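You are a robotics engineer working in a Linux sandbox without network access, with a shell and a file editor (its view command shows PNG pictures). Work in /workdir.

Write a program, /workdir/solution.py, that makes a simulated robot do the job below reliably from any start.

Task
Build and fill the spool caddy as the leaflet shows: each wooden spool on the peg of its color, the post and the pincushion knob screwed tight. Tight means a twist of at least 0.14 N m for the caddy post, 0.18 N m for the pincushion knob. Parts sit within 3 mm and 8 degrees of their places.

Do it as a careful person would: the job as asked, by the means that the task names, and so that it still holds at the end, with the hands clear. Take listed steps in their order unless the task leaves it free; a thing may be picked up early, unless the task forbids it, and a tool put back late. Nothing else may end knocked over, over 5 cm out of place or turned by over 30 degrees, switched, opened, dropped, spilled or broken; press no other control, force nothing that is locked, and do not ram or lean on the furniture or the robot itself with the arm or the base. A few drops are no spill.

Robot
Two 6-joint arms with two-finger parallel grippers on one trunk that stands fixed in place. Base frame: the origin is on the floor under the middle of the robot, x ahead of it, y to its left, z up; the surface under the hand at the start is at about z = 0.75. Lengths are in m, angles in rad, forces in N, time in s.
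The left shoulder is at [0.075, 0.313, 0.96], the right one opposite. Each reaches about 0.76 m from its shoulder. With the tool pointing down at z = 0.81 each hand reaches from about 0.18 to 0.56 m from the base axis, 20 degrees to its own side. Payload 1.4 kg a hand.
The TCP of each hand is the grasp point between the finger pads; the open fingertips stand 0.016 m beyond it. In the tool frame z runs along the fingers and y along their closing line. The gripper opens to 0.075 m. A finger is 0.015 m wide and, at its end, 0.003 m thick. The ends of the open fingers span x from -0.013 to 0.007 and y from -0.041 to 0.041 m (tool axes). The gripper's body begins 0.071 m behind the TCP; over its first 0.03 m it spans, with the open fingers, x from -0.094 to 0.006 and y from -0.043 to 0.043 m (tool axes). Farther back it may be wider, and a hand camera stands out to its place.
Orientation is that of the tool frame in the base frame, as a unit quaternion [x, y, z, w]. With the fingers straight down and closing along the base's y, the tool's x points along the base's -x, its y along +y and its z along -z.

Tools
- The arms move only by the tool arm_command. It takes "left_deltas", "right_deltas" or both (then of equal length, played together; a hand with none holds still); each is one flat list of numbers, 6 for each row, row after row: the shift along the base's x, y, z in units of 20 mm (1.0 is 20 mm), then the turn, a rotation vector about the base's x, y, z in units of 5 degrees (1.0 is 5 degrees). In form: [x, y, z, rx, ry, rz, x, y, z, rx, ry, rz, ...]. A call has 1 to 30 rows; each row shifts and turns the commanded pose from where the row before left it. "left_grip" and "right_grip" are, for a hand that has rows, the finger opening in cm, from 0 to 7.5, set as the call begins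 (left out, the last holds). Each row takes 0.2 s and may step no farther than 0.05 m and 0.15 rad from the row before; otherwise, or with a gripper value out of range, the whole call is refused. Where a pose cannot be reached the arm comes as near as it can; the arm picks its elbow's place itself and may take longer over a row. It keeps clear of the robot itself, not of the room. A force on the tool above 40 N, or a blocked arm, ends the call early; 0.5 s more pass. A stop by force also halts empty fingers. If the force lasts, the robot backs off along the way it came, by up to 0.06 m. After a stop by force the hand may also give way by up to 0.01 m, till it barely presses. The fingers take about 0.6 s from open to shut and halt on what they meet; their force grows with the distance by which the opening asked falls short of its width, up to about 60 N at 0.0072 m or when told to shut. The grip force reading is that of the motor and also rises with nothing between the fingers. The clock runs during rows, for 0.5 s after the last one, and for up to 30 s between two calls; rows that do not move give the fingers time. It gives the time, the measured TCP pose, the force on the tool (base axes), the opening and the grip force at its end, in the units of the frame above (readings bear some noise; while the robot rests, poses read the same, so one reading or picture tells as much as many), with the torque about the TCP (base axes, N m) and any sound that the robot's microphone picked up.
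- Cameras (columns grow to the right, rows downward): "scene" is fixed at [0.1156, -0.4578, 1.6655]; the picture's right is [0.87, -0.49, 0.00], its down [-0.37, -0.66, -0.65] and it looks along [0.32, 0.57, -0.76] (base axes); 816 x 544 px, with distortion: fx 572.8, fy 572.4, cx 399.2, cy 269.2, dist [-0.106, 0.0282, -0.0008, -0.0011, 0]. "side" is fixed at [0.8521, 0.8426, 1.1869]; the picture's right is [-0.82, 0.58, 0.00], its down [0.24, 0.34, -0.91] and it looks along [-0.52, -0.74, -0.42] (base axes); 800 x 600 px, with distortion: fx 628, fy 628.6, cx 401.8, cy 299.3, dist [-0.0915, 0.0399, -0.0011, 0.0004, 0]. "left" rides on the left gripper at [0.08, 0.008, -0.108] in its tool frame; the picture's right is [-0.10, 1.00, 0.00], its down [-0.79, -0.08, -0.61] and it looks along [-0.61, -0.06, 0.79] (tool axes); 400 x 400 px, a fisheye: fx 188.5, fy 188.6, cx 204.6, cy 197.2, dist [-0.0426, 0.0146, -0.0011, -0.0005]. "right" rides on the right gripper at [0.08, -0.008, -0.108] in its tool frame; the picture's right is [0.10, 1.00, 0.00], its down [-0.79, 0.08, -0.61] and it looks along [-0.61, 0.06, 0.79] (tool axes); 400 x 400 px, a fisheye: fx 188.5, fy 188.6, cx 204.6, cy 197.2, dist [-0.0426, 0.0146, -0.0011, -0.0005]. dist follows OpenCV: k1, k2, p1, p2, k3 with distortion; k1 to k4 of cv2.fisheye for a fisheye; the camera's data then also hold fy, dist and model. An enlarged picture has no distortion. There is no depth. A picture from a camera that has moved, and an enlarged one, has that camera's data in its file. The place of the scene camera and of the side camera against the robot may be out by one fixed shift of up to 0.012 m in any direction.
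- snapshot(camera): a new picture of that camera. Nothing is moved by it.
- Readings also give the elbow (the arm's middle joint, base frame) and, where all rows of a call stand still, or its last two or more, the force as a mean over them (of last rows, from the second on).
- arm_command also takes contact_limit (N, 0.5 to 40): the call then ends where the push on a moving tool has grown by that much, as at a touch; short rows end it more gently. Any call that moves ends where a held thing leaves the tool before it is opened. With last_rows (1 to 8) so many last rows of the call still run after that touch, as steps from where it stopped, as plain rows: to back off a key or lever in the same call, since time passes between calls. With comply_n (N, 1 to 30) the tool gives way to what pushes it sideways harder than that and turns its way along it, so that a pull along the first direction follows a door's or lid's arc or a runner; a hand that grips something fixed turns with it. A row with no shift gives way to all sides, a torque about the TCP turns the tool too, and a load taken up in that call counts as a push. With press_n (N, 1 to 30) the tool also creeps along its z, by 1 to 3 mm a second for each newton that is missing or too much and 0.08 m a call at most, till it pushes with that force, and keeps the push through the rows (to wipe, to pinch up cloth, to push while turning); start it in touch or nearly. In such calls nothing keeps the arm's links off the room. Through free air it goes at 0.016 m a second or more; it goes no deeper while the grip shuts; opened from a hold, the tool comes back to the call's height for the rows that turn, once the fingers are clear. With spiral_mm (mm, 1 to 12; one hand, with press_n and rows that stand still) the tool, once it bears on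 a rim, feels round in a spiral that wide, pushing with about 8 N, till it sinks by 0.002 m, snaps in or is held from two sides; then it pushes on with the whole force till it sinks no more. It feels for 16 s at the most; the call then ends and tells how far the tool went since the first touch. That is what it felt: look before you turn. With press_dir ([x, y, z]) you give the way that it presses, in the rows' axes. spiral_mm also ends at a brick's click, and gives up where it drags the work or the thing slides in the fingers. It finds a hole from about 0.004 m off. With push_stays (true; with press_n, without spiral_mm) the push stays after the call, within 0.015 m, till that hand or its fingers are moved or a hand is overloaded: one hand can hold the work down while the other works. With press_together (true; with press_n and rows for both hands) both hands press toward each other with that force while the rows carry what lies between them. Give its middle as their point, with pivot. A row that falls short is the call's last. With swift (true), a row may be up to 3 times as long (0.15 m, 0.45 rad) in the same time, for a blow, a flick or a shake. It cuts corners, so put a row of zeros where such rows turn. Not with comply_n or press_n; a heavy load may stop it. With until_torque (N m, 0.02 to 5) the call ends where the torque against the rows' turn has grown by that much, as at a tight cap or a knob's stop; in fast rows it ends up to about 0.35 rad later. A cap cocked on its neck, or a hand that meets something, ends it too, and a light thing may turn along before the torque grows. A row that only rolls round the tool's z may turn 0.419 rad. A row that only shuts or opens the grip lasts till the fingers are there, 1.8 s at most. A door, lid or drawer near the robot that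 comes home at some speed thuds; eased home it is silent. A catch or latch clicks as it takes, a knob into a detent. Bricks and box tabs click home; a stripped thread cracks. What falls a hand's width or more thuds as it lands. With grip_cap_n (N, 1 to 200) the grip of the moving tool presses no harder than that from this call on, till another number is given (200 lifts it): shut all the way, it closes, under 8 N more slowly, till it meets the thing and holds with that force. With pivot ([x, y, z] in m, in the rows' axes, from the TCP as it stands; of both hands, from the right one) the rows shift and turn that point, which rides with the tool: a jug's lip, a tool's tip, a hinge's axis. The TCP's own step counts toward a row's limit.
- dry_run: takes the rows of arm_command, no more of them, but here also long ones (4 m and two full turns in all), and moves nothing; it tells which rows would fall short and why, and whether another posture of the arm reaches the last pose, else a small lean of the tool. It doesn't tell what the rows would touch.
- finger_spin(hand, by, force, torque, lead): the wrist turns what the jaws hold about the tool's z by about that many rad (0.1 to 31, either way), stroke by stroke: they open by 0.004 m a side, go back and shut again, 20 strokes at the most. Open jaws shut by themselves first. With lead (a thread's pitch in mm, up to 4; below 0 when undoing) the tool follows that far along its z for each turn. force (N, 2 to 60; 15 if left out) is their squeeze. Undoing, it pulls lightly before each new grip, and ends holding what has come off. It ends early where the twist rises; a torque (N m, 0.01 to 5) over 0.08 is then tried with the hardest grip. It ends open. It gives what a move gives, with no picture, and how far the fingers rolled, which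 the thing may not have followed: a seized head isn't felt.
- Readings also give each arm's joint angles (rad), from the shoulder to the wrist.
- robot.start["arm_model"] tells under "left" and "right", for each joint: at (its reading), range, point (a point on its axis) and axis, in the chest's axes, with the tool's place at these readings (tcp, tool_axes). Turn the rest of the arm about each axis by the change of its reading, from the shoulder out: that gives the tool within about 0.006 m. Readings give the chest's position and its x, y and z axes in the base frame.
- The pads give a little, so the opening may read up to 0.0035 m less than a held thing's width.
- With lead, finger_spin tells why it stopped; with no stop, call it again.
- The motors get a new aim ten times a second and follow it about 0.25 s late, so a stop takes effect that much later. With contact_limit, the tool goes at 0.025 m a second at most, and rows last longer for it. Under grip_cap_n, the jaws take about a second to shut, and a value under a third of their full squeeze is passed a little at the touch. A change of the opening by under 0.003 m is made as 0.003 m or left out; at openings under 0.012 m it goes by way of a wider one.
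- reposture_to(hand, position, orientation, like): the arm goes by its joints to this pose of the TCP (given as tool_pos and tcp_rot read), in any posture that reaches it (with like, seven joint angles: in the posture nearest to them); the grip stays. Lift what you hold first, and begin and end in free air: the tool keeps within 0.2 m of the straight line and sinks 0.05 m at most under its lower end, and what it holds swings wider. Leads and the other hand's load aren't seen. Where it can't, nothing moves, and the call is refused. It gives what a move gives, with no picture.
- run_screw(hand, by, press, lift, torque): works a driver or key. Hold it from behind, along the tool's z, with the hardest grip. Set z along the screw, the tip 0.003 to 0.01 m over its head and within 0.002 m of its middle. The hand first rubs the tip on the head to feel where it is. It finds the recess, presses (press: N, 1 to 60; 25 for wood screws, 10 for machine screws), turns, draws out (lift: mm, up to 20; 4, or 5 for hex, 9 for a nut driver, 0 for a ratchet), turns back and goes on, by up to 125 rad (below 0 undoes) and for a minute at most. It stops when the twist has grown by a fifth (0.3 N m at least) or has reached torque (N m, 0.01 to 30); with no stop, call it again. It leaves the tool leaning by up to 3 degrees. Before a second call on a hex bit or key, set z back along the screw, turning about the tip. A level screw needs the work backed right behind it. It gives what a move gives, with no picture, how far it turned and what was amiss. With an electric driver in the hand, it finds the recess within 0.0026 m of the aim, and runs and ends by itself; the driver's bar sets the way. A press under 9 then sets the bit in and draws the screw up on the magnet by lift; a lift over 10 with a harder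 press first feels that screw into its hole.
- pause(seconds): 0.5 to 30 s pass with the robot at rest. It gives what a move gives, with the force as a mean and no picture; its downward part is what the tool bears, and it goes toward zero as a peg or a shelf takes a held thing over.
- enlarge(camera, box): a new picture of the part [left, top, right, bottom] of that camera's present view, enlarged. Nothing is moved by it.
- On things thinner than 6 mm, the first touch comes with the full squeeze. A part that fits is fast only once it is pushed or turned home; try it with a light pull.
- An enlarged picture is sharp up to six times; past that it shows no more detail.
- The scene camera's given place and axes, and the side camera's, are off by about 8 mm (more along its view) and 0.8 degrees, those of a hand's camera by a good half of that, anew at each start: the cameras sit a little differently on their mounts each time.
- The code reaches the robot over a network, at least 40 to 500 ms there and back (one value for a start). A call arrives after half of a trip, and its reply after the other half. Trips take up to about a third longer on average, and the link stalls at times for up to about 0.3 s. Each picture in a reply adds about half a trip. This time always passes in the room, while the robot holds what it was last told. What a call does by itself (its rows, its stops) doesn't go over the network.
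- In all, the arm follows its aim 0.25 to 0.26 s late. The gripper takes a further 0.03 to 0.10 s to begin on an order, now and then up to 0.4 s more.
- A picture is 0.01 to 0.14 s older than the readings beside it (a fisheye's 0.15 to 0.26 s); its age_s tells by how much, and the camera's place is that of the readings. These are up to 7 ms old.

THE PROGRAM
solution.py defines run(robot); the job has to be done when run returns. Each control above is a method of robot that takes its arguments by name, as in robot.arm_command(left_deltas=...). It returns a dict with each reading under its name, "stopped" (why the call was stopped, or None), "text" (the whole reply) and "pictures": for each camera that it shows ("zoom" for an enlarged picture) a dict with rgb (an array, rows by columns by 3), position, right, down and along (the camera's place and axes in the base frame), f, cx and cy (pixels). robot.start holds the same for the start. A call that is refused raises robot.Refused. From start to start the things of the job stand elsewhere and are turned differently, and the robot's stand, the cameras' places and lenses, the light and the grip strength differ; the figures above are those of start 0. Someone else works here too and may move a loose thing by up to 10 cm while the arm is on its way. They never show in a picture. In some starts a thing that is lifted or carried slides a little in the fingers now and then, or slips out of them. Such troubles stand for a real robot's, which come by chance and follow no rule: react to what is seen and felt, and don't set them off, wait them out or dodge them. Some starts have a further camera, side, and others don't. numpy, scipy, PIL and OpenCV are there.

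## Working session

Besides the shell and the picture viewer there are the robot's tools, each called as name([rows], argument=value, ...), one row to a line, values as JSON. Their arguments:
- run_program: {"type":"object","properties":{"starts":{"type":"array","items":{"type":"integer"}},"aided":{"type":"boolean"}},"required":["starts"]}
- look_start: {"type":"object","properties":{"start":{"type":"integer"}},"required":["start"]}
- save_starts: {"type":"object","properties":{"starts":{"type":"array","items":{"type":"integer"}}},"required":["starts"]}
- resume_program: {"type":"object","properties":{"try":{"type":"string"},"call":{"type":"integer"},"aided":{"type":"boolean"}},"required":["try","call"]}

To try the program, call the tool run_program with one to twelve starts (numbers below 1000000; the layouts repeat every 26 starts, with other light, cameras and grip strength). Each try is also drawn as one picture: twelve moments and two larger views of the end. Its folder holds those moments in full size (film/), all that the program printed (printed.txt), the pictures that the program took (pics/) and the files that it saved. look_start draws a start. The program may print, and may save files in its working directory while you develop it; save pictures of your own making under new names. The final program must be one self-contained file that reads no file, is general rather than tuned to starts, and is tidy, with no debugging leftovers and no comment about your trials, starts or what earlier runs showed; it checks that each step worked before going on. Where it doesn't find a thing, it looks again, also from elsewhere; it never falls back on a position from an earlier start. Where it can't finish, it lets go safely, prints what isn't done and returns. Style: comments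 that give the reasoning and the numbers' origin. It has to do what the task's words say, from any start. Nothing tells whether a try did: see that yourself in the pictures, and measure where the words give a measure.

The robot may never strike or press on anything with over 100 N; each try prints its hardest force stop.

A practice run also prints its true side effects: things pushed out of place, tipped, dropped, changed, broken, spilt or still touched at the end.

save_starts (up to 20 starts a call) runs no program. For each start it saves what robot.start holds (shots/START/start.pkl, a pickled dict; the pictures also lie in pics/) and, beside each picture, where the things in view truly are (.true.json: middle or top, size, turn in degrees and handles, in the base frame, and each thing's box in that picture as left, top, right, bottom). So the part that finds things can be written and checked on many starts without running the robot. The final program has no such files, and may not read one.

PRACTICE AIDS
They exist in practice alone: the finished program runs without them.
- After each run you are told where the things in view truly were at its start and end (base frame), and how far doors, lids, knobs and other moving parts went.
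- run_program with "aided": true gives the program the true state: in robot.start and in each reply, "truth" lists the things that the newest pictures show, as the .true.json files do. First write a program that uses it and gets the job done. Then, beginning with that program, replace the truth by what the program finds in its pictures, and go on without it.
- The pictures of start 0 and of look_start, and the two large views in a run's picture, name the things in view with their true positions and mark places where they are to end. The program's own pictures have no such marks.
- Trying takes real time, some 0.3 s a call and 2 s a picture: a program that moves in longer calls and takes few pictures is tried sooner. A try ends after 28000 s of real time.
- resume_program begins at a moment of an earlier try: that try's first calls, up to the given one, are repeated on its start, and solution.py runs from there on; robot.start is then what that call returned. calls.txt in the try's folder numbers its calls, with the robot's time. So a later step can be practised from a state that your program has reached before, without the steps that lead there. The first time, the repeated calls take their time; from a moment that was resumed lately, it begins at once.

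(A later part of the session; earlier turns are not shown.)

```bash
cd /workdir && cat src/35_finding.py src/40_arm.py
```

```text
# ---------------------------------------------------------------------------------------------
# Finding things in pictures without knowing where they are.
# ---------------------------------------------------------------------------------------------

SURE = 0.2      # a fit that has this much more support than its kind needs is beyond doubt
HAND_SHADE = 0.35       # the share of a part's edges that the hand's shadow can blot out
LEVEL = doubt((0.01, 0.01, 0.002), (0.005, 0.005, 0.05))      # what is known of a thing that stands on the table


def level_map(view, image, centre, count, cell, z):
    """A picture laid flat on the level z, count cells each way from centre: places, values, in sight."""
    steps = np.arange(-count, count + 1) * cell
    places = np.stack(np.meshgrid(centre[0] + steps, centre[1] + steps, [z], indexing='ij'), -1)[:, :, 0]
    pixels = view.project(places)
    shown = view.shows(pixels)
    return places, sample(image, pixels) * shown, shown


def ring_of_colours(view, near, radius, z):
    """The base's rough pose within radius of near, by the ring of colours on the level z, or None."""
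    cell, rim = 4 * MM, 17      # the ring's radius is 17 cells
    count, discs = int(radius / cell), {}
    for colour in PEG_COLOURS[:-1]:
        places, patch, _ = level_map(view, view.likeness(colour), near, count + rim, cell, z)
        # A disc is a round patch with none of its colour around it.
        discs[colour] = cv2.GaussianBlur(patch, (0, 0), 2.0) - cv2.GaussianBlur(patch, (0, 0), 6.0)
    most, T = 0.5, None
    for yaw in np.arange(0, 360, 6) * DEG:
        votes = 0
        for colour, disc in discs.items():
            i, j = rim + np.round(turn(2, yaw)[:2, :2] @ PEGS[colour] * MM / cell).astype(int)
            votes = votes + np.minimum(disc[i:i + 2 * count + 1, j:j + 2 * count + 1], 0.3)
        i, j = np.unravel_index(votes.argmax(), votes.shape)
        if votes[i, j] > most:
            most, T = votes[i, j], shift(*places[i + rim, j + rim, :2], TABLE) @ turn(2, yaw)
    return T


def find_base(view, near, radius):
    """The fit of the empty base within radius of near, or None. The camera's pose may be degrees off."""
    T = ring_of_colours(view, near, radius, TABLE + 0.02)
    if T is None:
        return None
    # The middles of the discs bring the tilt near enough for the edges to take over.
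    seen = []
    for colour in PEG_COLOURS[:-1]:
        peg = np.r_[PEGS[colour] * MM, 0.02]
        places, patch, _ = level_map(view, view.likeness(colour), carry(T, peg[None])[0], 12, 2 * MM, TABLE + 0.02)
        if (patch > 0.2).sum() > 100:       # half a disc
            seen.append((peg, view.project(places[patch > 0.2].mean(0))))
    if len(seen) >= 3:
        pegs, middles = map(np.array, zip(*seen))
        scatter = 1.5 * MM * view.scale(T[:3, 3])

        def misfit(step):
            return np.r_[(view.project(carry(nudged(T, step), pegs)) - middles).ravel() / scatter, step / np.repeat([0.02, 0.07], 3)]
        T = nudged(T, least_squares(misfit, np.zeros(6), loss='soft_l1', x_scale=0.01).x)
    fit = Fit([(view, BASE)], T, doubt(0.02, 0.1), reaches=(10, 8, 6, 4, 3, 2, 2))
    return fit if fit.support > 0.4 else None


def find_leaflet(views, base):
    """The pose of the leaflet's foot. It stands behind the base and is paler than what is around it."""
    yaw, behind, aside = grid(heading_of(base[:3, 3]) + np.arange(-90, 91, 3) * DEG, np.arange(0.08, 0.22, 0.01), np.arange(-0.12, 0.121, 0.01))
    poses = shift(*base[:3, 3]) @ turn(2, yaw) @ shift(behind, aside)
    points, tangents, _ = LEAFLET.edges(None, 0.03)
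    outward = np.cross(SHEET[:3, 2], tangents)
    paler = 0
    for view in views:
        inside, outside = (view.project(carry(poses, points + side * 0.01 * outward)) for side in (-1, 1))
        pale = view.blurred(1.0).min(2)
        paler = paler + (np.clip(sample(pale, inside) - sample(pale, outside), -30, 30) * view.shows(inside) * view.shows(outside)).mean(1)
    fit = Fit([(view, LEAFLET) for view in views], poses[paler.argmax()], LEVEL, reaches=(8, 6, 4, 3, 2))
    return on_table(fit.T) if fit.support > 0.3 else None


def find_boards(views, base):
    """The boards around the base, as (pose, half side): squares of their wood's colour."""
    cell, count = 4 * MM, 140
    maps = [level_map(view, view.likeness('board'), base[:3, 3], count, cell, TABLE + BOARD_HEIGHT) for view in views]
    places, wood = maps[0][0], np.float32(sum(m[1] for m in maps) / np.maximum(sum(m[2] for m in maps), 1))
    halves, yaws = grid(BOARD_HALVES, np.arange(0, 90, 3) * DEG)
    offsets = np.stack(np.mgrid[-40:41, -40:41], -1) * cell
    squares = [np.abs(offsets @ turn(2, yaw)[:2, :2]).max(2) / half for half, yaw in zip(halves, yaws)]
    fill = np.array([cv2.filter2D(wood, -1, (s < 1) / (s < 1).sum() - (abs(s - 1.1) < 0.1) / (abs(s - 1.1) < 0.1).sum()) for s in squares])
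    fill[:, (places[..., 0] < 0.25) | (np.abs(places[..., 1]) > 0.62)] = 0      # beyond the table, wood is furniture
    boards = []
    while fill.max() > 0.2:
        k, i, j = np.unravel_index(fill.argmax(), fill.shape)
        guess = shift(*places[i, j, :2], TABLE) @ turn(2, yaws[k])
        fits = [(Fit([(view, Outline(SQUARE * half + BOARD_HEIGHT * UP)) for view in views], guess, LEVEL, reaches=(8, 5, 3, 2)), half)
                for half in BOARD_HALVES]
        fit, half = max(fits, key=lambda trial: trial[0].support)
        boards.append((on_table(fit.T), half))
        fill[:, length(places - places[i, j]) < 1.8 * half] = 0
    return boards


def sightings(view, kind, centre, radius):
    """Where within radius of centre a part of this kind may be: patches of its colour, as (clearness, place)."""
    likeness = view.likeness(kind.colour)
    if kind.colour == 'white':
        # The table is of the same tint, but darker.
        pale = view.rgb.min(2)
        around = cv2.medianBlur(pale, 2 * min(int(0.04 * view.scale(centre)), 60) + 1)
        likeness = likeness * np.float32(np.clip((pale / (around + 1.0) - 1.08) / 0.12, 0, 1))
    cell = 1.5 * MM
    places, likeness, _ = level_map(view, likeness, centre, int(radius / cell), cell, centre[2] + 0.018)
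    size = 0.6 * kind.shape.radius / cell
    patches = cv2.GaussianBlur(likeness, (0, 0), size) - 0.7 * cv2.GaussianBlur(likeness, (0, 0), 2.5 * size)
    found = []
    while len(found) < 3 and patches.max() > 0.05:
        found.append((patches.max(), places.reshape(-1, 3)[patches.argmax()]))
        patches[length(places - found[-1][1]) < 2 * kind.shape.span] = 0
    return found


def coloured(view, shape, T, finishes, others=()):
    """Whether these finishes show where the shape at T should have them."""
    spots = colour_spots(view, shape, T, others)
    likeness = np.hstack([[]] + [sample(view.likeness(finish), spots[finish]) for finish in finishes if finish in spots])
    return len(likeness) > 5 and likeness.mean() > 0.3


def refit(view, kind, T, radius, others=(), shade=0.0):
    """The fit of a part that is known to within radius, or None. shade is the share of its edges that may be too dark."""
    T, _ = slide(view, kind.shape, T, radius, others)
    fit = Fit([(view, kind.shape)], T, doubt(0.006, 0.1), others)
    return fit if fit.support > (1 - shade) * kind.support and fit.seen > 15 and coloured(view, kind.shape, fit.T, [kind.colour], others) else None


def best_fit(*fits):
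    return max(filter(None, fits), key=lambda fit: fit.support, default=None)


def recognise(view, kind, near, radius, others=()):
    """The fit of a part that stands, lies or leans with its middle within radius of near, or None."""
    shape = kind.shape

    def tried(middle, heading, tilt, radius):
        T, agreement = slide(view, shape, shape.placed(middle, heading, tilt), radius, others, stride=4)
        return agreement, shape.middle(T), heading, tilt

    def best(trials):
        return max(trials, key=lambda trial: trial[0])

    # Headings are so fine that a part's ends are at most 4 mm from where they are tried.
    step = min(8 * MM / shape.span, 30 * DEG)
    headings = np.arange(0, np.pi / 2, step) if kind is TIER_KIND else [0.0]
    fit = refit(view, kind, shape.placed(*best(tried(near, heading, 0, radius) for heading in headings)[1:]), 2 * MM, others)
    if fit and fit.support > kind.support + SURE or kind is TIER_KIND:
        return fit
    fits = [fit]
    for tilt in (30, 60, 90) if kind.either_end else (90,) if kind is POST_KIND else (45, 85, 125):
        # Opposite leanings look much alike, so both halves of the compass are followed up.
        for half in (0, np.pi):
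            trial = best(tried(near, half + heading, tilt * DEG, radius) for heading in np.arange(0, np.pi, step))
            for size in step * np.array([0.5, 0.4, 0.2]):
                trial = best(tried(trial[1], trial[2] + i * size, trial[3] + j * size, 3 * MM) for i, j in zip(*grid((0, -1, 1), (0, -1, 1))))
            fits.append(refit(view, kind, shape.placed(*trial[1:]), 2 * MM, others))
    return best_fit(*fits)


def refit_held(view, kind, T, tool, others=()):
    """The fit of a held part, or None. It may have slid in the fingers, or swung about the line between them."""
    fits = [refit(view, kind, T, 5 * MM, others, HAND_SHADE)]
    if not fits[0] or fits[0].support < kind.support + 0.15:
        swung = tool @ PAD @ turn(1, np.arange(-90, 91, 7.5) * DEG) @ inverse(tool @ PAD) @ T
        T, _ = max((slide(view, kind.shape, T, 0.012, others, stride=3) for T in swung), key=lambda trial: trial[1])
        fits.append(refit(view, kind, T, 2 * MM, others, HAND_SHADE))
    return best_fit(*fits)


def register(view, shape, T, radius, others=()):
    """Corrects the view's pose so that it shows the shape at T. Gives that correction, or None if it is not there."""
    before = view.T
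    view.T = T @ inverse(slide(view, shape, T, radius, others)[0]) @ view.T
    fit = Fit([(view, shape)], T, doubt(0.005, (0.012, 0.012, 0.03)), others)
    view.T = T @ inverse(fit.T) @ view.T
    return view.T @ inverse(before) if fit.support > 0.35 and fit.seen > 50 else None

# ---------------------------------------------------------------------------------------------
# The arms. Lengths are those of robot.start["arm_model"]. Joints are counted alike for both
# arms: yaw, three pitches, wrist yaw and roll, all zero with the upper arm upright and the
# forearm and fingers pointing ahead.
# ---------------------------------------------------------------------------------------------

SHOULDER_OUT, UPPER_ARM, FOREARM, WRIST_LINK = 0.02, 0.264, (0.245, 0.06), 0.0741
WRIST_TO_TOOL = shift(x=0.1662, z=-0.044) @ turn(1, np.pi / 2)
# The arm's ranges less a margin. The elbow stays 18 degrees short of straight: near full
# stretch the robot's own solver hunts, and the hand wanders by centimetres.
JOINT_LOW = np.array([-1.9, -1.45, -1.02, -1.47, -1.35, -1.98])
JOINT_HIGH = np.array([1.9, 1.98, 1.35, 1.47, 1.35, 1.98])
# Friction and play make a joint stop short, by an amount that repeats only if it always arrives
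# slowly and from the same side. So exact moves begin at this offset from their goal: about 13 mm
# above it, with the sideways shifts of shoulder and wrist cancelling.
LEAD_IN = np.array([0.012, -0.028, -0.012, 0.032, -0.03, 0.024])
# Commands less readings at rest (rad): a joint droops by DROOP for each N m of load, and friction stops it
# short by FRICTION, and by DRAG more for each N m. Eased along, it goes in jerks of JERK.
DROOP, FRICTION = np.array([0, 0.3, 0.95, 1, 9, 0]) * 1e-3, np.array([6.5, 8.4, 5, 10.3, 11.4, 11.5]) * 1e-3
DRAG, JERK = np.array([0, 1.46, 2, 7.8, 11, 0]) * 1e-3, np.array([3, 5, 6, 13, 7, 10]) * 1e-3

# The motors act as springs (N m/rad); with these figures the force read is the force asked, to 2 N.
STIFFNESS = np.array([80.0, 80.0, 80.0, 10.0, 10.0, 10.0])
# How far the links usually give for each N m, and half the play of each gear (rad).
USUAL_SAG, PLAY = np.array([0, 0.75, 1.4, 5.5, 7.0, 0]) * 1e-3, np.array([3.0, 1.3, 0.4, 0.7, 1.9, 1.0]) * 1e-3
PAD = shift(z=0.010)        # the middle of what the pads bear on, in the tool frame
WIDEST = 0.075


def hand_balls(opening):
    """The hand as balls (x, y, z, radius) in the tool frame, in clusters of eight.

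    Fingers follow their outline; the body is as the task gives it; the camera is a 24 mm cube on a stalk.
    """
    z, across, outer = grid([16, 12, 7, 2, -4, -12, -21, -32, -44, -57, -69], np.linspace(0, 1, 4), [0, 1])
    flare = np.interp(z, [-57, -20.9, 12.15, 16], [-93, -34.7, -8.9, 3])
    thickness = np.interp(z, [-57, -40.9, -12.4, 14.1, 16], [24, 19.4, 7.8, 3, 2])
    fingers = both_fingers(np.c_[6 + across * (flare - 6), outer * thickness, z] * MM, opening)
    fingers = np.c_[np.vstack(fingers), np.tile(np.clip(0.06 * (2 - z), 0, 4), 2) * MM]
    z, around = grid([-95, -135], np.arange(8) * np.pi / 4)
    body = np.c_[-44 + 28 * np.cos(around), 28 * np.sin(around), z, 24 + 0 * z]
    camera_and_wrist = [(87, 7, -118, 16), (87, -7, -118, 16), (62, 0, -126, 10), (36, 0, -134, 10),
                        (-44, 0, -166, 45), (-44, 0, -190, 45), (-44, 0, -215, 45), (-44, 0, -240, 45)]
    return np.r_[fingers, np.r_[body, camera_and_wrist] * MM]


def links(q, mount):
    """Frames of the six joints, then the tool's pose."""
    q = np.moveaxis(q, -1, 0)
    steps = (turn(2, q[0]), shift(x=SHOULDER_OUT) @ turn(1, q[1]), shift(z=UPPER_ARM) @ turn(1, q[2]),
             shift(x=FOREARM[0], z=FOREARM[1]) @ turn(1, q[3]), shift(x=WRIST_LINK) @ turn(2, q[4]),
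             turn(0, q[5]), WRIST_TO_TOOL)
    frames = [pose(position=mount)]
    for step in steps:
        frames.append(frames[-1] @ step)
    return frames[1:]


def joints_for(T, mount):
    """Joints that put the tool at T with the elbow up; a straight elbow where T is out of reach."""
    wrist = T @ inverse(WRIST_TO_TOOL)
    x, y, z = np.moveaxis(wrist[..., :3, 3] - mount, -1, 0)
    yaw = np.arctan2(y, x)
    wrist = turn(2, -yaw) @ wrist
    side, pitch = np.arcsin(np.clip(wrist[..., 1, 0], -1, 1)), np.arctan2(-wrist[..., 2, 0], wrist[..., 0, 0])
    wrist = turn(2, -side) @ turn(1, -pitch) @ wrist
    x, z = np.hypot(x, y) - SHOULDER_OUT - WRIST_LINK * np.cos(pitch), z + WRIST_LINK * np.sin(pitch)
    span, forearm = np.hypot(x, z), np.hypot(*FOREARM)
    shoulder = np.arctan2(x, z) - np.arccos(np.clip((span ** 2 + UPPER_ARM ** 2 - forearm ** 2) / (2 * span * UPPER_ARM), -1, 1))
    both = np.arctan2(FOREARM[1], FOREARM[0]) - np.arctan2(z - UPPER_ARM * np.cos(shoulder), x - UPPER_ARM * np.sin(shoulder))
    return np.stack([yaw, shoulder, both - shoulder, wrap(pitch - both), side,
                     np.arctan2(wrist[..., 2, 1], wrist[..., 1, 1])], -1)


def gravity_load(q):
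    """Torque of the arm's weight on each joint (N m), from rough masses; only its trend matters."""
    frames = links(q, np.zeros(3))
    places = [frame[..., :3, 3] for frame in frames]
    lumps = [(1.47, (places[1] + places[2]) / 2), (0.98, (places[2] + places[3]) / 2), (0.47, (places[3] + places[4]) / 2),
             (0.4, places[4]), (0.7, carry(frames[6], np.array([[-0.03, 0, -0.09]]))[..., 0, :])]
    load = np.zeros(np.shape(q))
    for joint, axis in ((1, 1), (2, 1), (3, 1), (4, 2), (5, 0)):
        moment = sum(mass * np.cross(place - places[joint], -9.81 * UP) for mass, place in lumps[joint - 1:])
        load[..., joint] = (moment * frames[joint][..., :3, axis]).sum(-1)
    return load


def lead(q, way):
    """How far a command has to be ahead of the joints q to move them this way (1 or -1), or to leave them at ease (0)."""
    load = gravity_load(q)
    return way * (FRICTION + DRAG * np.abs(load)) - DROOP * load


def camera_pose(picture):
    axes = np.array([picture['right'], picture['down'], picture['along']], float).T
    return pose(Rotation.from_matrix(axes).as_matrix(), picture['position'])


class Arm:
    """One arm: what its motors read, how its links truly stand, and what it was last told.

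    A joint truly stands at reading + offset + sag * load - PLAY * way, where way, from -1 to 1, tells
    which flank of the gear bears. The whole arm stands a little askew. Calibration finds these figures.
    """

    def __init__(self, name, start):
        self.name, self.side = name, 1 if name == 'left' else -1
        self.mount = np.array([0.06, 0.3 * self.side, 0.96])
        self.offset, self.sag, self.askew = np.zeros(6), USUAL_SAG, np.eye(4)
        self.way = np.ones(6)
        self.note(start)
        self.told, self.goal = self.read(self.q), self.q
        self.camera_read = inverse(self.told) @ camera_pose(start['pictures'][name])
        self.camera = self.camera_read      # its true place on the hand, once that is measured
        self.grip = self.opening
        # At home the hand is drawn back and high, out of the other's way, and its camera overlooks the table.
        home = pose(position=self.mount) @ turn(2, 0.45 * self.side) @ shift(0.24, 0, 0.08)
        self.home = joints_for(home @ tool_facing(-0.9 * self.side, 28 * DEG), self.mount)

    def note(self, reply):
        rotation = Rotation.from_quat(reply[self.name + '_tcp_rot']).as_matrix()
        self.q = joints_for(pose(rotation, reply[self.name + '_tool_pos']), self.mount)
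        self.opening, self.force, self.moment = (np.array(reply[self.name + key]) for key in ('_opening', '_force', '_moment'))

    def read(self, q):
        return links(q, self.mount)[-1]

    def bent(self, q):
        return q + self.offset + self.sag * gravity_load(q)

    def true(self, q):
        return self.askew @ self.read(self.bent(q))

    @property
    def now(self):
        """The reading with the play taken out: what goals are given in."""
        return self.q - PLAY * self.way

    @property
    def tool(self):
        return self.true(self.now)

    @property
    def holding(self):
        """Whether something keeps the fingers from where they were told to go."""
        return self.opening > self.grip + 0.0025

    def solve(self, T):
        q = joints_for(inverse(self.askew) @ T, self.mount) - self.offset
        return q - self.sag * gravity_load(q)

    def margin(self, q):
        """How far (rad) the tightest joint is inside its range."""
        return np.minimum(q - JOINT_LOW, JOINT_HIGH - q).min(-1)

    def motion(self, q, point):
        """How a point that rides with the tool shifts and turns for each joint (6 joints x 6)."""
        rider = inverse(self.true(q)) @ pose(position=point)
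        return between(self.true(q) @ rider, self.true(q + 1e-4 * np.eye(6)) @ rider) / 1e-4

    def slant(self, point):
        """The way that a riding point takes when the shoulder alone lifts it, for each metre of height."""
        way = self.motion(self.now, point)[1, :3]
        return way / way[2]

    def share(self, point, step, exact):
        """Changes of the joints that come nearest to this step of a riding point, each part as exact as given."""
        effect = self.motion(self.now, point).T / exact[:, None]
        return np.linalg.solve(effect.T @ effect + np.eye(6) / 0.04 ** 2, effect.T @ (step / exact))

    def pushing(self, q, point, force):
        """The joints q, overdrawn so that the springs push with this force at a riding point."""
        return q + self.motion(q, point)[:, :3] @ force / STIFFNESS

    def hulls(self):
        """Convex pieces that hold the arm as it stands, fingers first."""
        frames = self.askew @ np.array(links(self.bent(self.now), self.mount))
        root = np.array([(7, 27, -59), (7, 20, -71), (7, 0, -71), (-96, 0, -71), (-96, 0, -57), (-96, 20, -57)]) * MM
        pieces = [carry(frames[6], finger) for finger in both_fingers(np.r_[FINGER, root], self.opening)]
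        around = np.arange(16) * np.pi / 4
        body = np.c_[-0.044 + 0.052 * np.cos(around), 0.052 * np.sin(around), np.repeat([-0.071, -0.19], 8)]
        camera = np.r_[ball(self.camera[:3, 3], 0.025), ball(-0.11 * UP, 0.015)]
        joints = [ball(frame[:3, 3], 0.065) for frame in frames[[0, 2, 3, 4]]]
        return pieces + [np.r_[a, b] for a, b in zip(joints, joints[1:])] + [carry(frames[6], body), carry(frames[6], camera)]

    def line(self, T, speed=0.08, start=None):
        """Goals, one a row (0.2 s), that take the tool straight to T."""
        begin = self.true(self.goal) if start is None else start
        step = between(begin, T)
        count = int(max(length(step[:3]) / speed, length(step[3:]) / (5 * speed)) / 0.2) + 1
        return self.solve(nudged(begin, np.arange(1, count + 1)[:, None] / count * step))

    def sweep(self, q, start=None):
        """Goals that take the joints evenly to q, at the pace that a row allows."""
        begin = self.goal if start is None else start
        tools = self.read(np.linspace(begin, q, 21))
        steps = between(tools[:-1], tools[1:])
        count = int(20 * max(length(steps[:, :3]).max() / 0.036, length(steps[:, 3:]).max() / 0.115)) + 1
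        return np.linspace(begin, q, count + 1)[1:]

    def led(self, goals):
        """Joint commands for these goals: each joint is led by its friction and play."""
        path = np.vstack([self.goal, goals])
        commands, self.way = [], np.where(self.way < 0, -1.0, 1.0)
        for i, q in enumerate(goals):
            # A joint is turned round only for a motion that is worth it.
            ahead = path[i + 1:i + 6] - path[i]
            back = ((q - path[i]) * self.way < 0) & ((ahead * self.way).min(0) < -0.001)
            self.way = np.where(back, -self.way, self.way)
            commands.append(q + self.way * PLAY + lead(q, self.way))
        self.goal = goals[-1]
        return commands

    def rows(self, commands):
        """The rows of arm_command that lead through these joint commands, from the last one on."""
        rows = []
        for T in self.read(np.array(commands)):
            step = between(self.told, T)
            count = int(max(length(step[:3]) / 0.049, length(step[3:]) / 0.147)) + 1
            # The robot rounds each row to four places; unless that is allowed for, its command drifts off ours.
            rows += [np.round(step / count, 4)] * count
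            self.told = nudged(self.told, count * rows[-1])
        return np.array(rows) / np.repeat([0.02, 5 * DEG], 3)

    def trim(self, miss, rates):
        """The change of one or two joints that takes most off a miss; rates tell what each joint does to it."""
        best = miss @ miss, np.zeros(6)
        for joints in combinations_with_replacement((0, 2, 3, 4, 5), 2):
            free = np.isin(np.arange(6), joints)
            change = -np.linalg.pinv(rates.T * free) @ miss
            change = free * np.sign(change) * np.maximum(np.abs(change), 0.7 * JERK)
            # Jerks scatter the outcome, and so does the play of a joint that is turned round.
            left = np.r_[miss + change @ rates, free * (0.3 * JERK + 0.5 * PLAY * (change * self.way < 0)) * length(rates)]
            best = min(best, (left @ left, change), key=lambda option: option[0])
        return best[1]
```

```bash
cd /workdir && cat src/45_calibration.py src/50_rig.py src/55_world.py
```

```text
def place_camera(arm, views):
    """Finds the camera's true place on the hand from (view, outline) of the fingers at several openings."""
    guess, _ = slide(*views[-1], np.eye(4), 0.014)
    fit = Fit(views, guess, doubt(0.005, 0.007), reaches=(14, 10, 8, 6, 4, 3, 2, 2))
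    if fit.support < 0.4:
        raise Trouble(f'the {arm.name} fingers are not to be made out')
    arm.camera = inverse(fit.T) @ arm.camera_read


def calibrate(arms, sightings, base):
    """Sets the arms' errors such that all sightings of the base agree, and gives its pose.

    For each arm, a sighting holds its joints, the base's pose from the camera, and a weight.
    """
    sightings = [[np.array(column) for column in zip(*own)] for own in sightings]
    cameras = [arm.camera for arm in arms]
    # Likely sizes of the unknowns, in mm and mrad.
    size = 1e-3 * np.r_[25, 25, 2, 20, np.tile(np.r_[     # the base: x, y, z, yaw; then for each arm:
        12, 15, 12, 50, 40, 60,             # offsets
        0, 0.4, 0.7, 1.5, 4, 1,             # sag, for each N m
        0.3, 0.3, 0.3, 5, 5, 5,             # the camera's place, beyond what the fingers showed
        8, 4, 4, 5, 8, 0], 2)]              # the arm's stand, which leans back by about 20 mrad

    def adopt(x):
        x = x * size
        for arm, own, camera in zip(arms, x[4:].reshape(2, 4, 6), cameras):
            arm.offset, arm.sag = own[0], USUAL_SAG + own[1]
            arm.camera = inverse(nudged(np.eye(4), own[2])) @ camera
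            arm.askew = nudged(pose(position=arm.mount) @ turn(1, -0.02), own[3]) @ pose(position=-arm.mount)
        return shift(*(base[:3, 3] + x[:3])) @ turn(2, yaw_of(base) + x[3])

    def misfit(x):
        T = adopt(x)
        errors = [(weight @ between(arm.true(q) @ arm.camera @ seen, T)[..., None]).ravel()
                  for arm, (q, seen, weight) in zip(arms, sightings)]
        return np.concatenate(errors + [x])

    rough = least_squares(misfit, np.zeros(len(size))).x
    return adopt(least_squares(misfit, rough, loss='soft_l1', f_scale=2.0).x)


# ---------------------------------------------------------------------------------------------
# The robot as a whole: moving and taking pictures.
# ---------------------------------------------------------------------------------------------

def raw_pixels(lens, slopes):
    """Where rays with these slopes (x/z, y/z) fall in a camera's own, distorted picture."""
    r = np.maximum(length(slopes), 1e-9)[:, None]
    k = lens.get('dist', np.zeros(2))
    angle = np.arctan(r) if lens.get('model') == 'fisheye' else np.minimum(r, 1.2)
    return slopes / r * angle * (1 + k[0] * angle ** 2 + k[1] * angle ** 4) * lens['f'] + [lens['cx'], lens['cy']]


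class Rig:
    def __init__(self, robot):
        self.robot = robot
        self.arms = [Arm(name, robot.start) for name in ('left', 'right')]
        self.lenses = robot.start['pictures']
        self.fixed = {name: camera_pose(lens) for name, lens in self.lenses.items() if name in ('scene', 'side')}
        self.cameras = [name for name in ('scene', 'left', 'right', 'side') if name in self.lenses]

    def call(self, tool, **arguments):
        try:
            reply = getattr(self.robot, tool)(**arguments)
        except self.robot.Refused as refusal:
            raise Trouble(f'{tool} was refused: {refusal}') from refusal
        for arm in self.arms:
            arm.note(reply)
        return reply

    def send(self, arm, commands, grip=None):
        rows = arm.rows(commands)
        if grip is not None:
            arm.grip = float(np.clip(grip, 0, WIDEST))
        for part in np.array_split(rows, (len(rows) + 29) // 30):
            order = {arm.name + '_deltas': part.ravel().tolist()}
            if grip is not None:
                order[arm.name + '_grip'], grip = 100 * arm.grip, None
            reply = self.call('arm_command', **order)
            if reply['stopped'] or 'out of reach' in reply['text']:
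                self.regain(arm)
                if reply['stopped'] or np.abs(rows).max() > 0.05:       # an arm that was only to stay put is still in its place
                    raise Trouble(f"the {arm.name} arm was stopped: {reply['stopped'] or 'it cannot go on that way'}")

    def move(self, arm, goals=None, grip=None, settle=2):
        """Runs the arm through these goals and rests for settle rows; grip is the opening (m) from the start on."""
        commands = arm.led(np.array([arm.goal] if goals is None else goals))
        self.send(arm, commands + commands[-1:] * settle, grip)

    def jog(self, arm, change, rows=1):
        """Moves only the joints that are to change. All are left at ease, so that friction holds them."""
        way = np.sign(change)
        goal = arm.q + change + (way - arm.way) * np.abs(way) * PLAY
        pushes = np.linspace(goal - change, goal, rows + 1)[1:] + lead(goal, way)
        self.fumble(arm, [*pushes, pushes[-1], pushes[-1], goal + lead(goal, 0)])

    def wiggle(self, arm, point, force):
        """Presses straight down at a riding point, while a side push of a third of that goes once round.

        A bore that friction holds on its peg's chamfer, or jams lower down, slides home under this.
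        """
        around = heading_of(arm.mount - point) + np.arange(8) // 2 * np.pi / 2
        pushes = force * np.r_[[-UP], 0.37 * np.c_[np.cos(around), np.sin(around), 0 * around] - UP, [-UP, -UP]]
        sinking = lead(arm.q, np.array([0, 1, 1, 0.5, 0, 0]))
        self.fumble(arm, [arm.pushing(arm.q, point, push) + sinking for push in pushes])
        self.jog(arm, np.zeros(6))

    def fumble(self, arm, commands):
        """Sends commands that move the joints so little that only the readings tell how the gears then bear."""
        before = arm.q
        self.send(arm, commands)
        arm.way = np.clip(arm.way + (arm.q - before) / PLAY, -1, 1)
        arm.goal = arm.now

    def regain(self, arm):
        """Rows count from the last command, which is in doubt after a stop; so give a known one, within the joints' ranges."""
        arm.goal, arm.told = arm.now, arm.read(arm.q)
        for lift in 0.005, 0.03:
            with suppress(Trouble):
                T = shift(z=lift) @ arm.read(np.clip(arm.q, JOINT_LOW, JOINT_HIGH))
                self.call('reposture_to', hand=arm.name, position=T[:3, 3].tolist(), orientation=Rotation.from_matrix(T[:3, :3]).as_quat().tolist())
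                arm.goal, arm.told = arm.now, T
                return

    def arrive(self, arm, q, before=(), grip=None):
        """Goes through the goals in before and comes to rest at q, by the lead-in."""
        via = q + LEAD_IN
        self.move(arm, [*before, *arm.sweep(via, before[-1] if len(before) else None), via, *np.linspace(via, q, 4)[1:]], grip)

    def cameras_from(self, arm):
        """All cameras, this arm's first."""
        return sorted(self.cameras, key=lambda name: name != arm.name)

    def camera(self, name):
        return self.fixed[name] if name in self.fixed else next(arm.tool @ arm.camera for arm in self.arms if arm.name == name)

    def enlarge(self, name, T, points):
        """An enlarged picture that holds these points, from the camera now at T."""
        local = carry(inverse(T), points)
        slopes = np.clip(local[:, :2] / np.maximum(local[:, 2:], 0.02), -1.3, 1.3)
        (x0, y0), (x1, y1) = slopes.min(0), slopes.max(0)
        corners = raw_pixels(self.lenses[name], np.array([(x0, y0), (x0, y1), (x1, y0), (x1, y1)]))
        size = np.array(self.lenses[name]['rgb'].shape[1::-1])
        low = np.clip([corners[:2, 0].max(), corners[::2, 1].max()], 0, size)
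        high = np.clip([corners[2:, 0].min(), corners[1::2, 1].min()], 0, size)
        half = np.maximum(high - low, size / 5.5) / 2       # past six times a picture only gets blurred
        middle = np.clip((low + high) / 2, half, size - half)
        box = [int(round(edge)) for edge in np.r_[middle - half, middle + half]]
        return self.robot.enlarge(camera=name, box=box)['pictures']['zoom']

    def look(self, name, points):
        """An enlarged view of these points."""
        picture = self.enlarge(name, self.camera(name), points)
        for arm in self.arms:
            if arm.name == name:
                # The picture's pose is a finer and later reading of the joints than the last reply.
                arm.q = joints_for(camera_pose(picture) @ inverse(arm.camera_read), arm.mount)
        return self.masked(name, picture, points.mean(0))

    def masked(self, name, picture, point):
        """A view from the camera as it now stands, with the arms masked where they are in front of point."""
        view = View(picture, self.camera(name))
        for arm in self.arms:
            for piece in arm.hulls()[:2] if arm.name == name else arm.hulls():
                depths = (piece - view.eye) @ view.T[:3, 2]
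                if arm.name == name:
                    view.cover(piece, 3)
                elif depths.min() > 0.02 and length(piece - view.eye).min() < length(point - view.eye):
                    view.cover(piece, int(2 * MM * view.scale(point)) + 1)
        return view


# ---------------------------------------------------------------------------------------------
# What is known about the table and the things on it.
# ---------------------------------------------------------------------------------------------

@dataclass(eq=False)
class Seat:
    """Where a part belongs on its host: the pose there, and how far up the peg reaches from that."""
    host: 'Thing'
    T: np.ndarray
    peg: float

    @property
    def pose(self):
        return self.host.T @ self.T


@dataclass(eq=False)
class Thing:
    kind: Kind
    seats: list = ()            # the seats that it may take
    T: np.ndarray = None        # None while it is not known where it is
    seat: Seat = None           # the seat that it has taken
    thread: float = 0.0         # how high a threaded part rests until it is screwed down
    press: float = 0.0          # the push (N) under which it is tightened
    tight: bool = False

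    @property
    def middle(self):
        return self.kind.shape.middle(self.T)

    @property
    def done(self):
        return self.seat is not None and (self.tight or not self.thread)


def distances(points, solid):
    """Signed distances to a cylinder (pose, (radius, half height)) or a box (pose, three half sides)."""
    T, half = solid
    local = np.abs((points - T[:3, 3]) @ T[:3, :3])
    if len(half) == 2:
        local = np.stack([np.hypot(local[..., 0], local[..., 1]), local[..., 2]], -1)
    return length(np.maximum(local - half, 0)) + np.minimum((local - half).max(-1), 0)


def gaps(poses, balls, solids, within):
    """For each pose of a body made of balls, its gap to each solid; within for those that are farther."""
    clusters = balls.reshape(-1, 8, 4)
    middles = clusters[..., :3].mean(1)
    reach = (length(clusters[..., :3] - middles[:, None]) + clusters[..., 3]).max(1)
    middles = carry(poses, middles)
    found = np.full((len(poses), len(solids)), within)
    for k, solid in enumerate(solids):
        i, j = np.nonzero(distances(middles, solid) - reach < within)
        if len(i):
            np.minimum.at(found[:, k], i, (distances(carry(poses[i], clusters[j, :, :3]), solid) - clusters[j, :, 3]).min(1))
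    return found


def solids_of(kind, T):
    return [(T @ shift(x, y, (low + high) / 2), (r, (high - low) / 2)) for x, y, r, low, high in np.array(kind.bulk) * MM]


def balls_of(kind, T):
    """A part as rings of balls, in the frame that T is given in."""
    bulk = np.array(kind.bulk) * MM
    piece, level, around = grid(np.arange(len(bulk)), [0, 0.5, 1], np.arange(8) * np.pi / 4)
    x, y, r, low, high = bulk[piece].T
    return np.c_[carry(T, np.c_[x + 0.9 * r * np.cos(around), y + 0.9 * r * np.sin(around), low + level * (high - low)]), 0.1 * r]


class World:
    def __init__(self):
        self.base = base = Thing(BASE_KIND)
        # The base slips on the table at about 0.2 N m, and 0.055 N m later for each newton on it. Turned
        # until it slips under these pushes, either thread gets about 0.35 N m, twice what is asked.
        self.post = Thing(POST_KIND, [Seat(base, shift(z=0.02), 0.0138)], thread=0.003, press=3.0)
        self.tier = tier = Thing(TIER_KIND, [Seat(base, shift(z=0.0997), 0.0299)])
        self.knob = Thing(KNOB_KIND, [Seat(tier, shift(z=0.0177), 0.0122)], thread=0.006, press=2.0)
        spools = [Thing(SPOOL_KINDS[colour], [Seat(base, shift(*PEGS[colour] * MM, 0.0201), 0.0293)])
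                  for colour in ('green', 'yellow', 'orange', 'red', 'white', 'purple', 'blue')]
        pins = [Seat(tier, shift(*pin * MM, 0.0068), 0.014) for pin in PINS]
        # In the order of the leaflet's steps.
        self.parts = [self.post, *spools, tier, self.knob, *[Thing(BOBBIN_KIND, pins[:3]) for _ in range(3)], Thing(THIMBLE_KIND, pins[3:])]
        self.boards, self.leaflet = [], None

    def things(self, *without):
        return [thing for thing in (self.base, *self.parts) if thing.T is not None and thing not in without]

    def shapes(self, *without):
        return [(thing.kind.shape, thing.T) for thing in self.things(*without)]

    def missing(self, kind):
        """A part of this kind whose place is not known, or None."""
        return next((part for part in self.parts if part.kind is kind and part.T is None), None)

    def loose(self, near, radius):
        """The parts not yet seated that are within radius of near, nearest first."""
        parts = sorted((part for part in self.parts if part.T is not None and not part.seat), key=lambda part: length(part.middle - near))
        return [part for part in parts if length(part.middle - near) < radius]

    def caddy(self):
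        """The shape of the caddy as far as it is built."""
        parts = self.riding(self.base)
        return Shape(*[body for part in parts for body in part.kind.shape.moved(*(inverse(self.base.T) @ part.T)[:3, 3] / MM)])

    def free_seats(self, part):
        return [seat for seat in part.seats if not any(other.seat is seat for other in self.parts)]

    def ready_for(self, part):
        """Whether what the part rests on is in place."""
        below = self.post if part is self.tier else part.seats[0].host
        return below is self.base or below.done

    def riding(self, host):
        """The host and all that is seated on it."""
        return [host] + [rider for part in self.parts if part.seat and part.seat.host is host for rider in self.riding(part)]

    def follow(self, host, T):
        """Takes in that the base or the tier is now at T; the tier turns on its own, but shifts with the base."""
        move, spin = pose(position=(T - host.T)[:3, 3] * [1, 1, 0]), about(host.T[:3, 3], turn(2, yaw_of(T) - yaw_of(host.T)))
        for thing in self.riding(self.base):
            thing.T = move @ (spin if thing in self.riding(host) else np.eye(4)) @ thing.T

    def ground(self, points):
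        """Height of the table, board or base under these points."""
        heights = np.full(points.shape[:-1], TABLE)
        for board, half in self.boards:
            heights[np.abs((points - board[:3, 3]) @ board[:3, :2]).max(-1) < half] = TABLE + BOARD_HEIGHT
        heights[length((points - self.base.T[:3, 3])[..., :2]) < 0.084] = TABLE + 0.02
        return heights

    def solids(self, *without):
        """All that a hand has to miss. Tops count 1 mm low, since a fingertip may graze them."""
        solids = [(shift(z=TABLE - 0.501), (2.0, 2.0, 0.5)),
                  (shift(z=TABLE), (0.15, 0.5, 0.24)),      # the beam that the arms stand on
                  (shift(y=1.2), (2.0, 0.5, 2.0)), (shift(y=-1.2), (2.0, 0.5, 2.0))]        # furniture beside the table
        for board, half in self.boards:
            solids.append((board, (half, half, BOARD_HEIGHT - MM)))
            # The pins are too small to be told from afar, so all four sides are taken to have them.
            solids += [(board @ turn(2, side * np.pi / 2) @ pin, (0.003, 0.006)) for side in range(4) for pin in BOARD_PINS if half > 0.1]
        if self.leaflet is not None:
            solids.append((self.leaflet @ SHEET @ shift(z=-0.1), SHEET_HALF + [0.002, 0.002, 0.101]))
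        return solids + [solid for thing in self.things(*without) for solid in solids_of(thing.kind, thing.T)]

    def settled(self, kind, T, eye):
        """A part's measured pose, put right by what is known: it stands straight and on the ground."""
        shape, axis = kind.shape, T[:3, 2] * (-1 if kind.either_end and T[2, 2] < 0 else 1)
        tilt, middle = np.arccos(np.clip(axis[2], -1, 1)), shape.middle(T)
        T = shape.placed(middle, yaw_of(T)) if tilt < 7 * DEG else shape.placed(middle, heading_of(axis), tilt)
        rims = carry(T, shape.rims)
        for ground in self.ground(rims), self.ground(middle):
            # One picture tells the distance only to 3 or 4 %, so that is what gives way.
            above = (rims[:, 2] - ground).min()
            if abs(above) < 0.04 * (eye - middle)[2]:
                return pose(position=lowered(pose(position=middle), eye, above)[:3, 3] - middle) @ T
        return T
```

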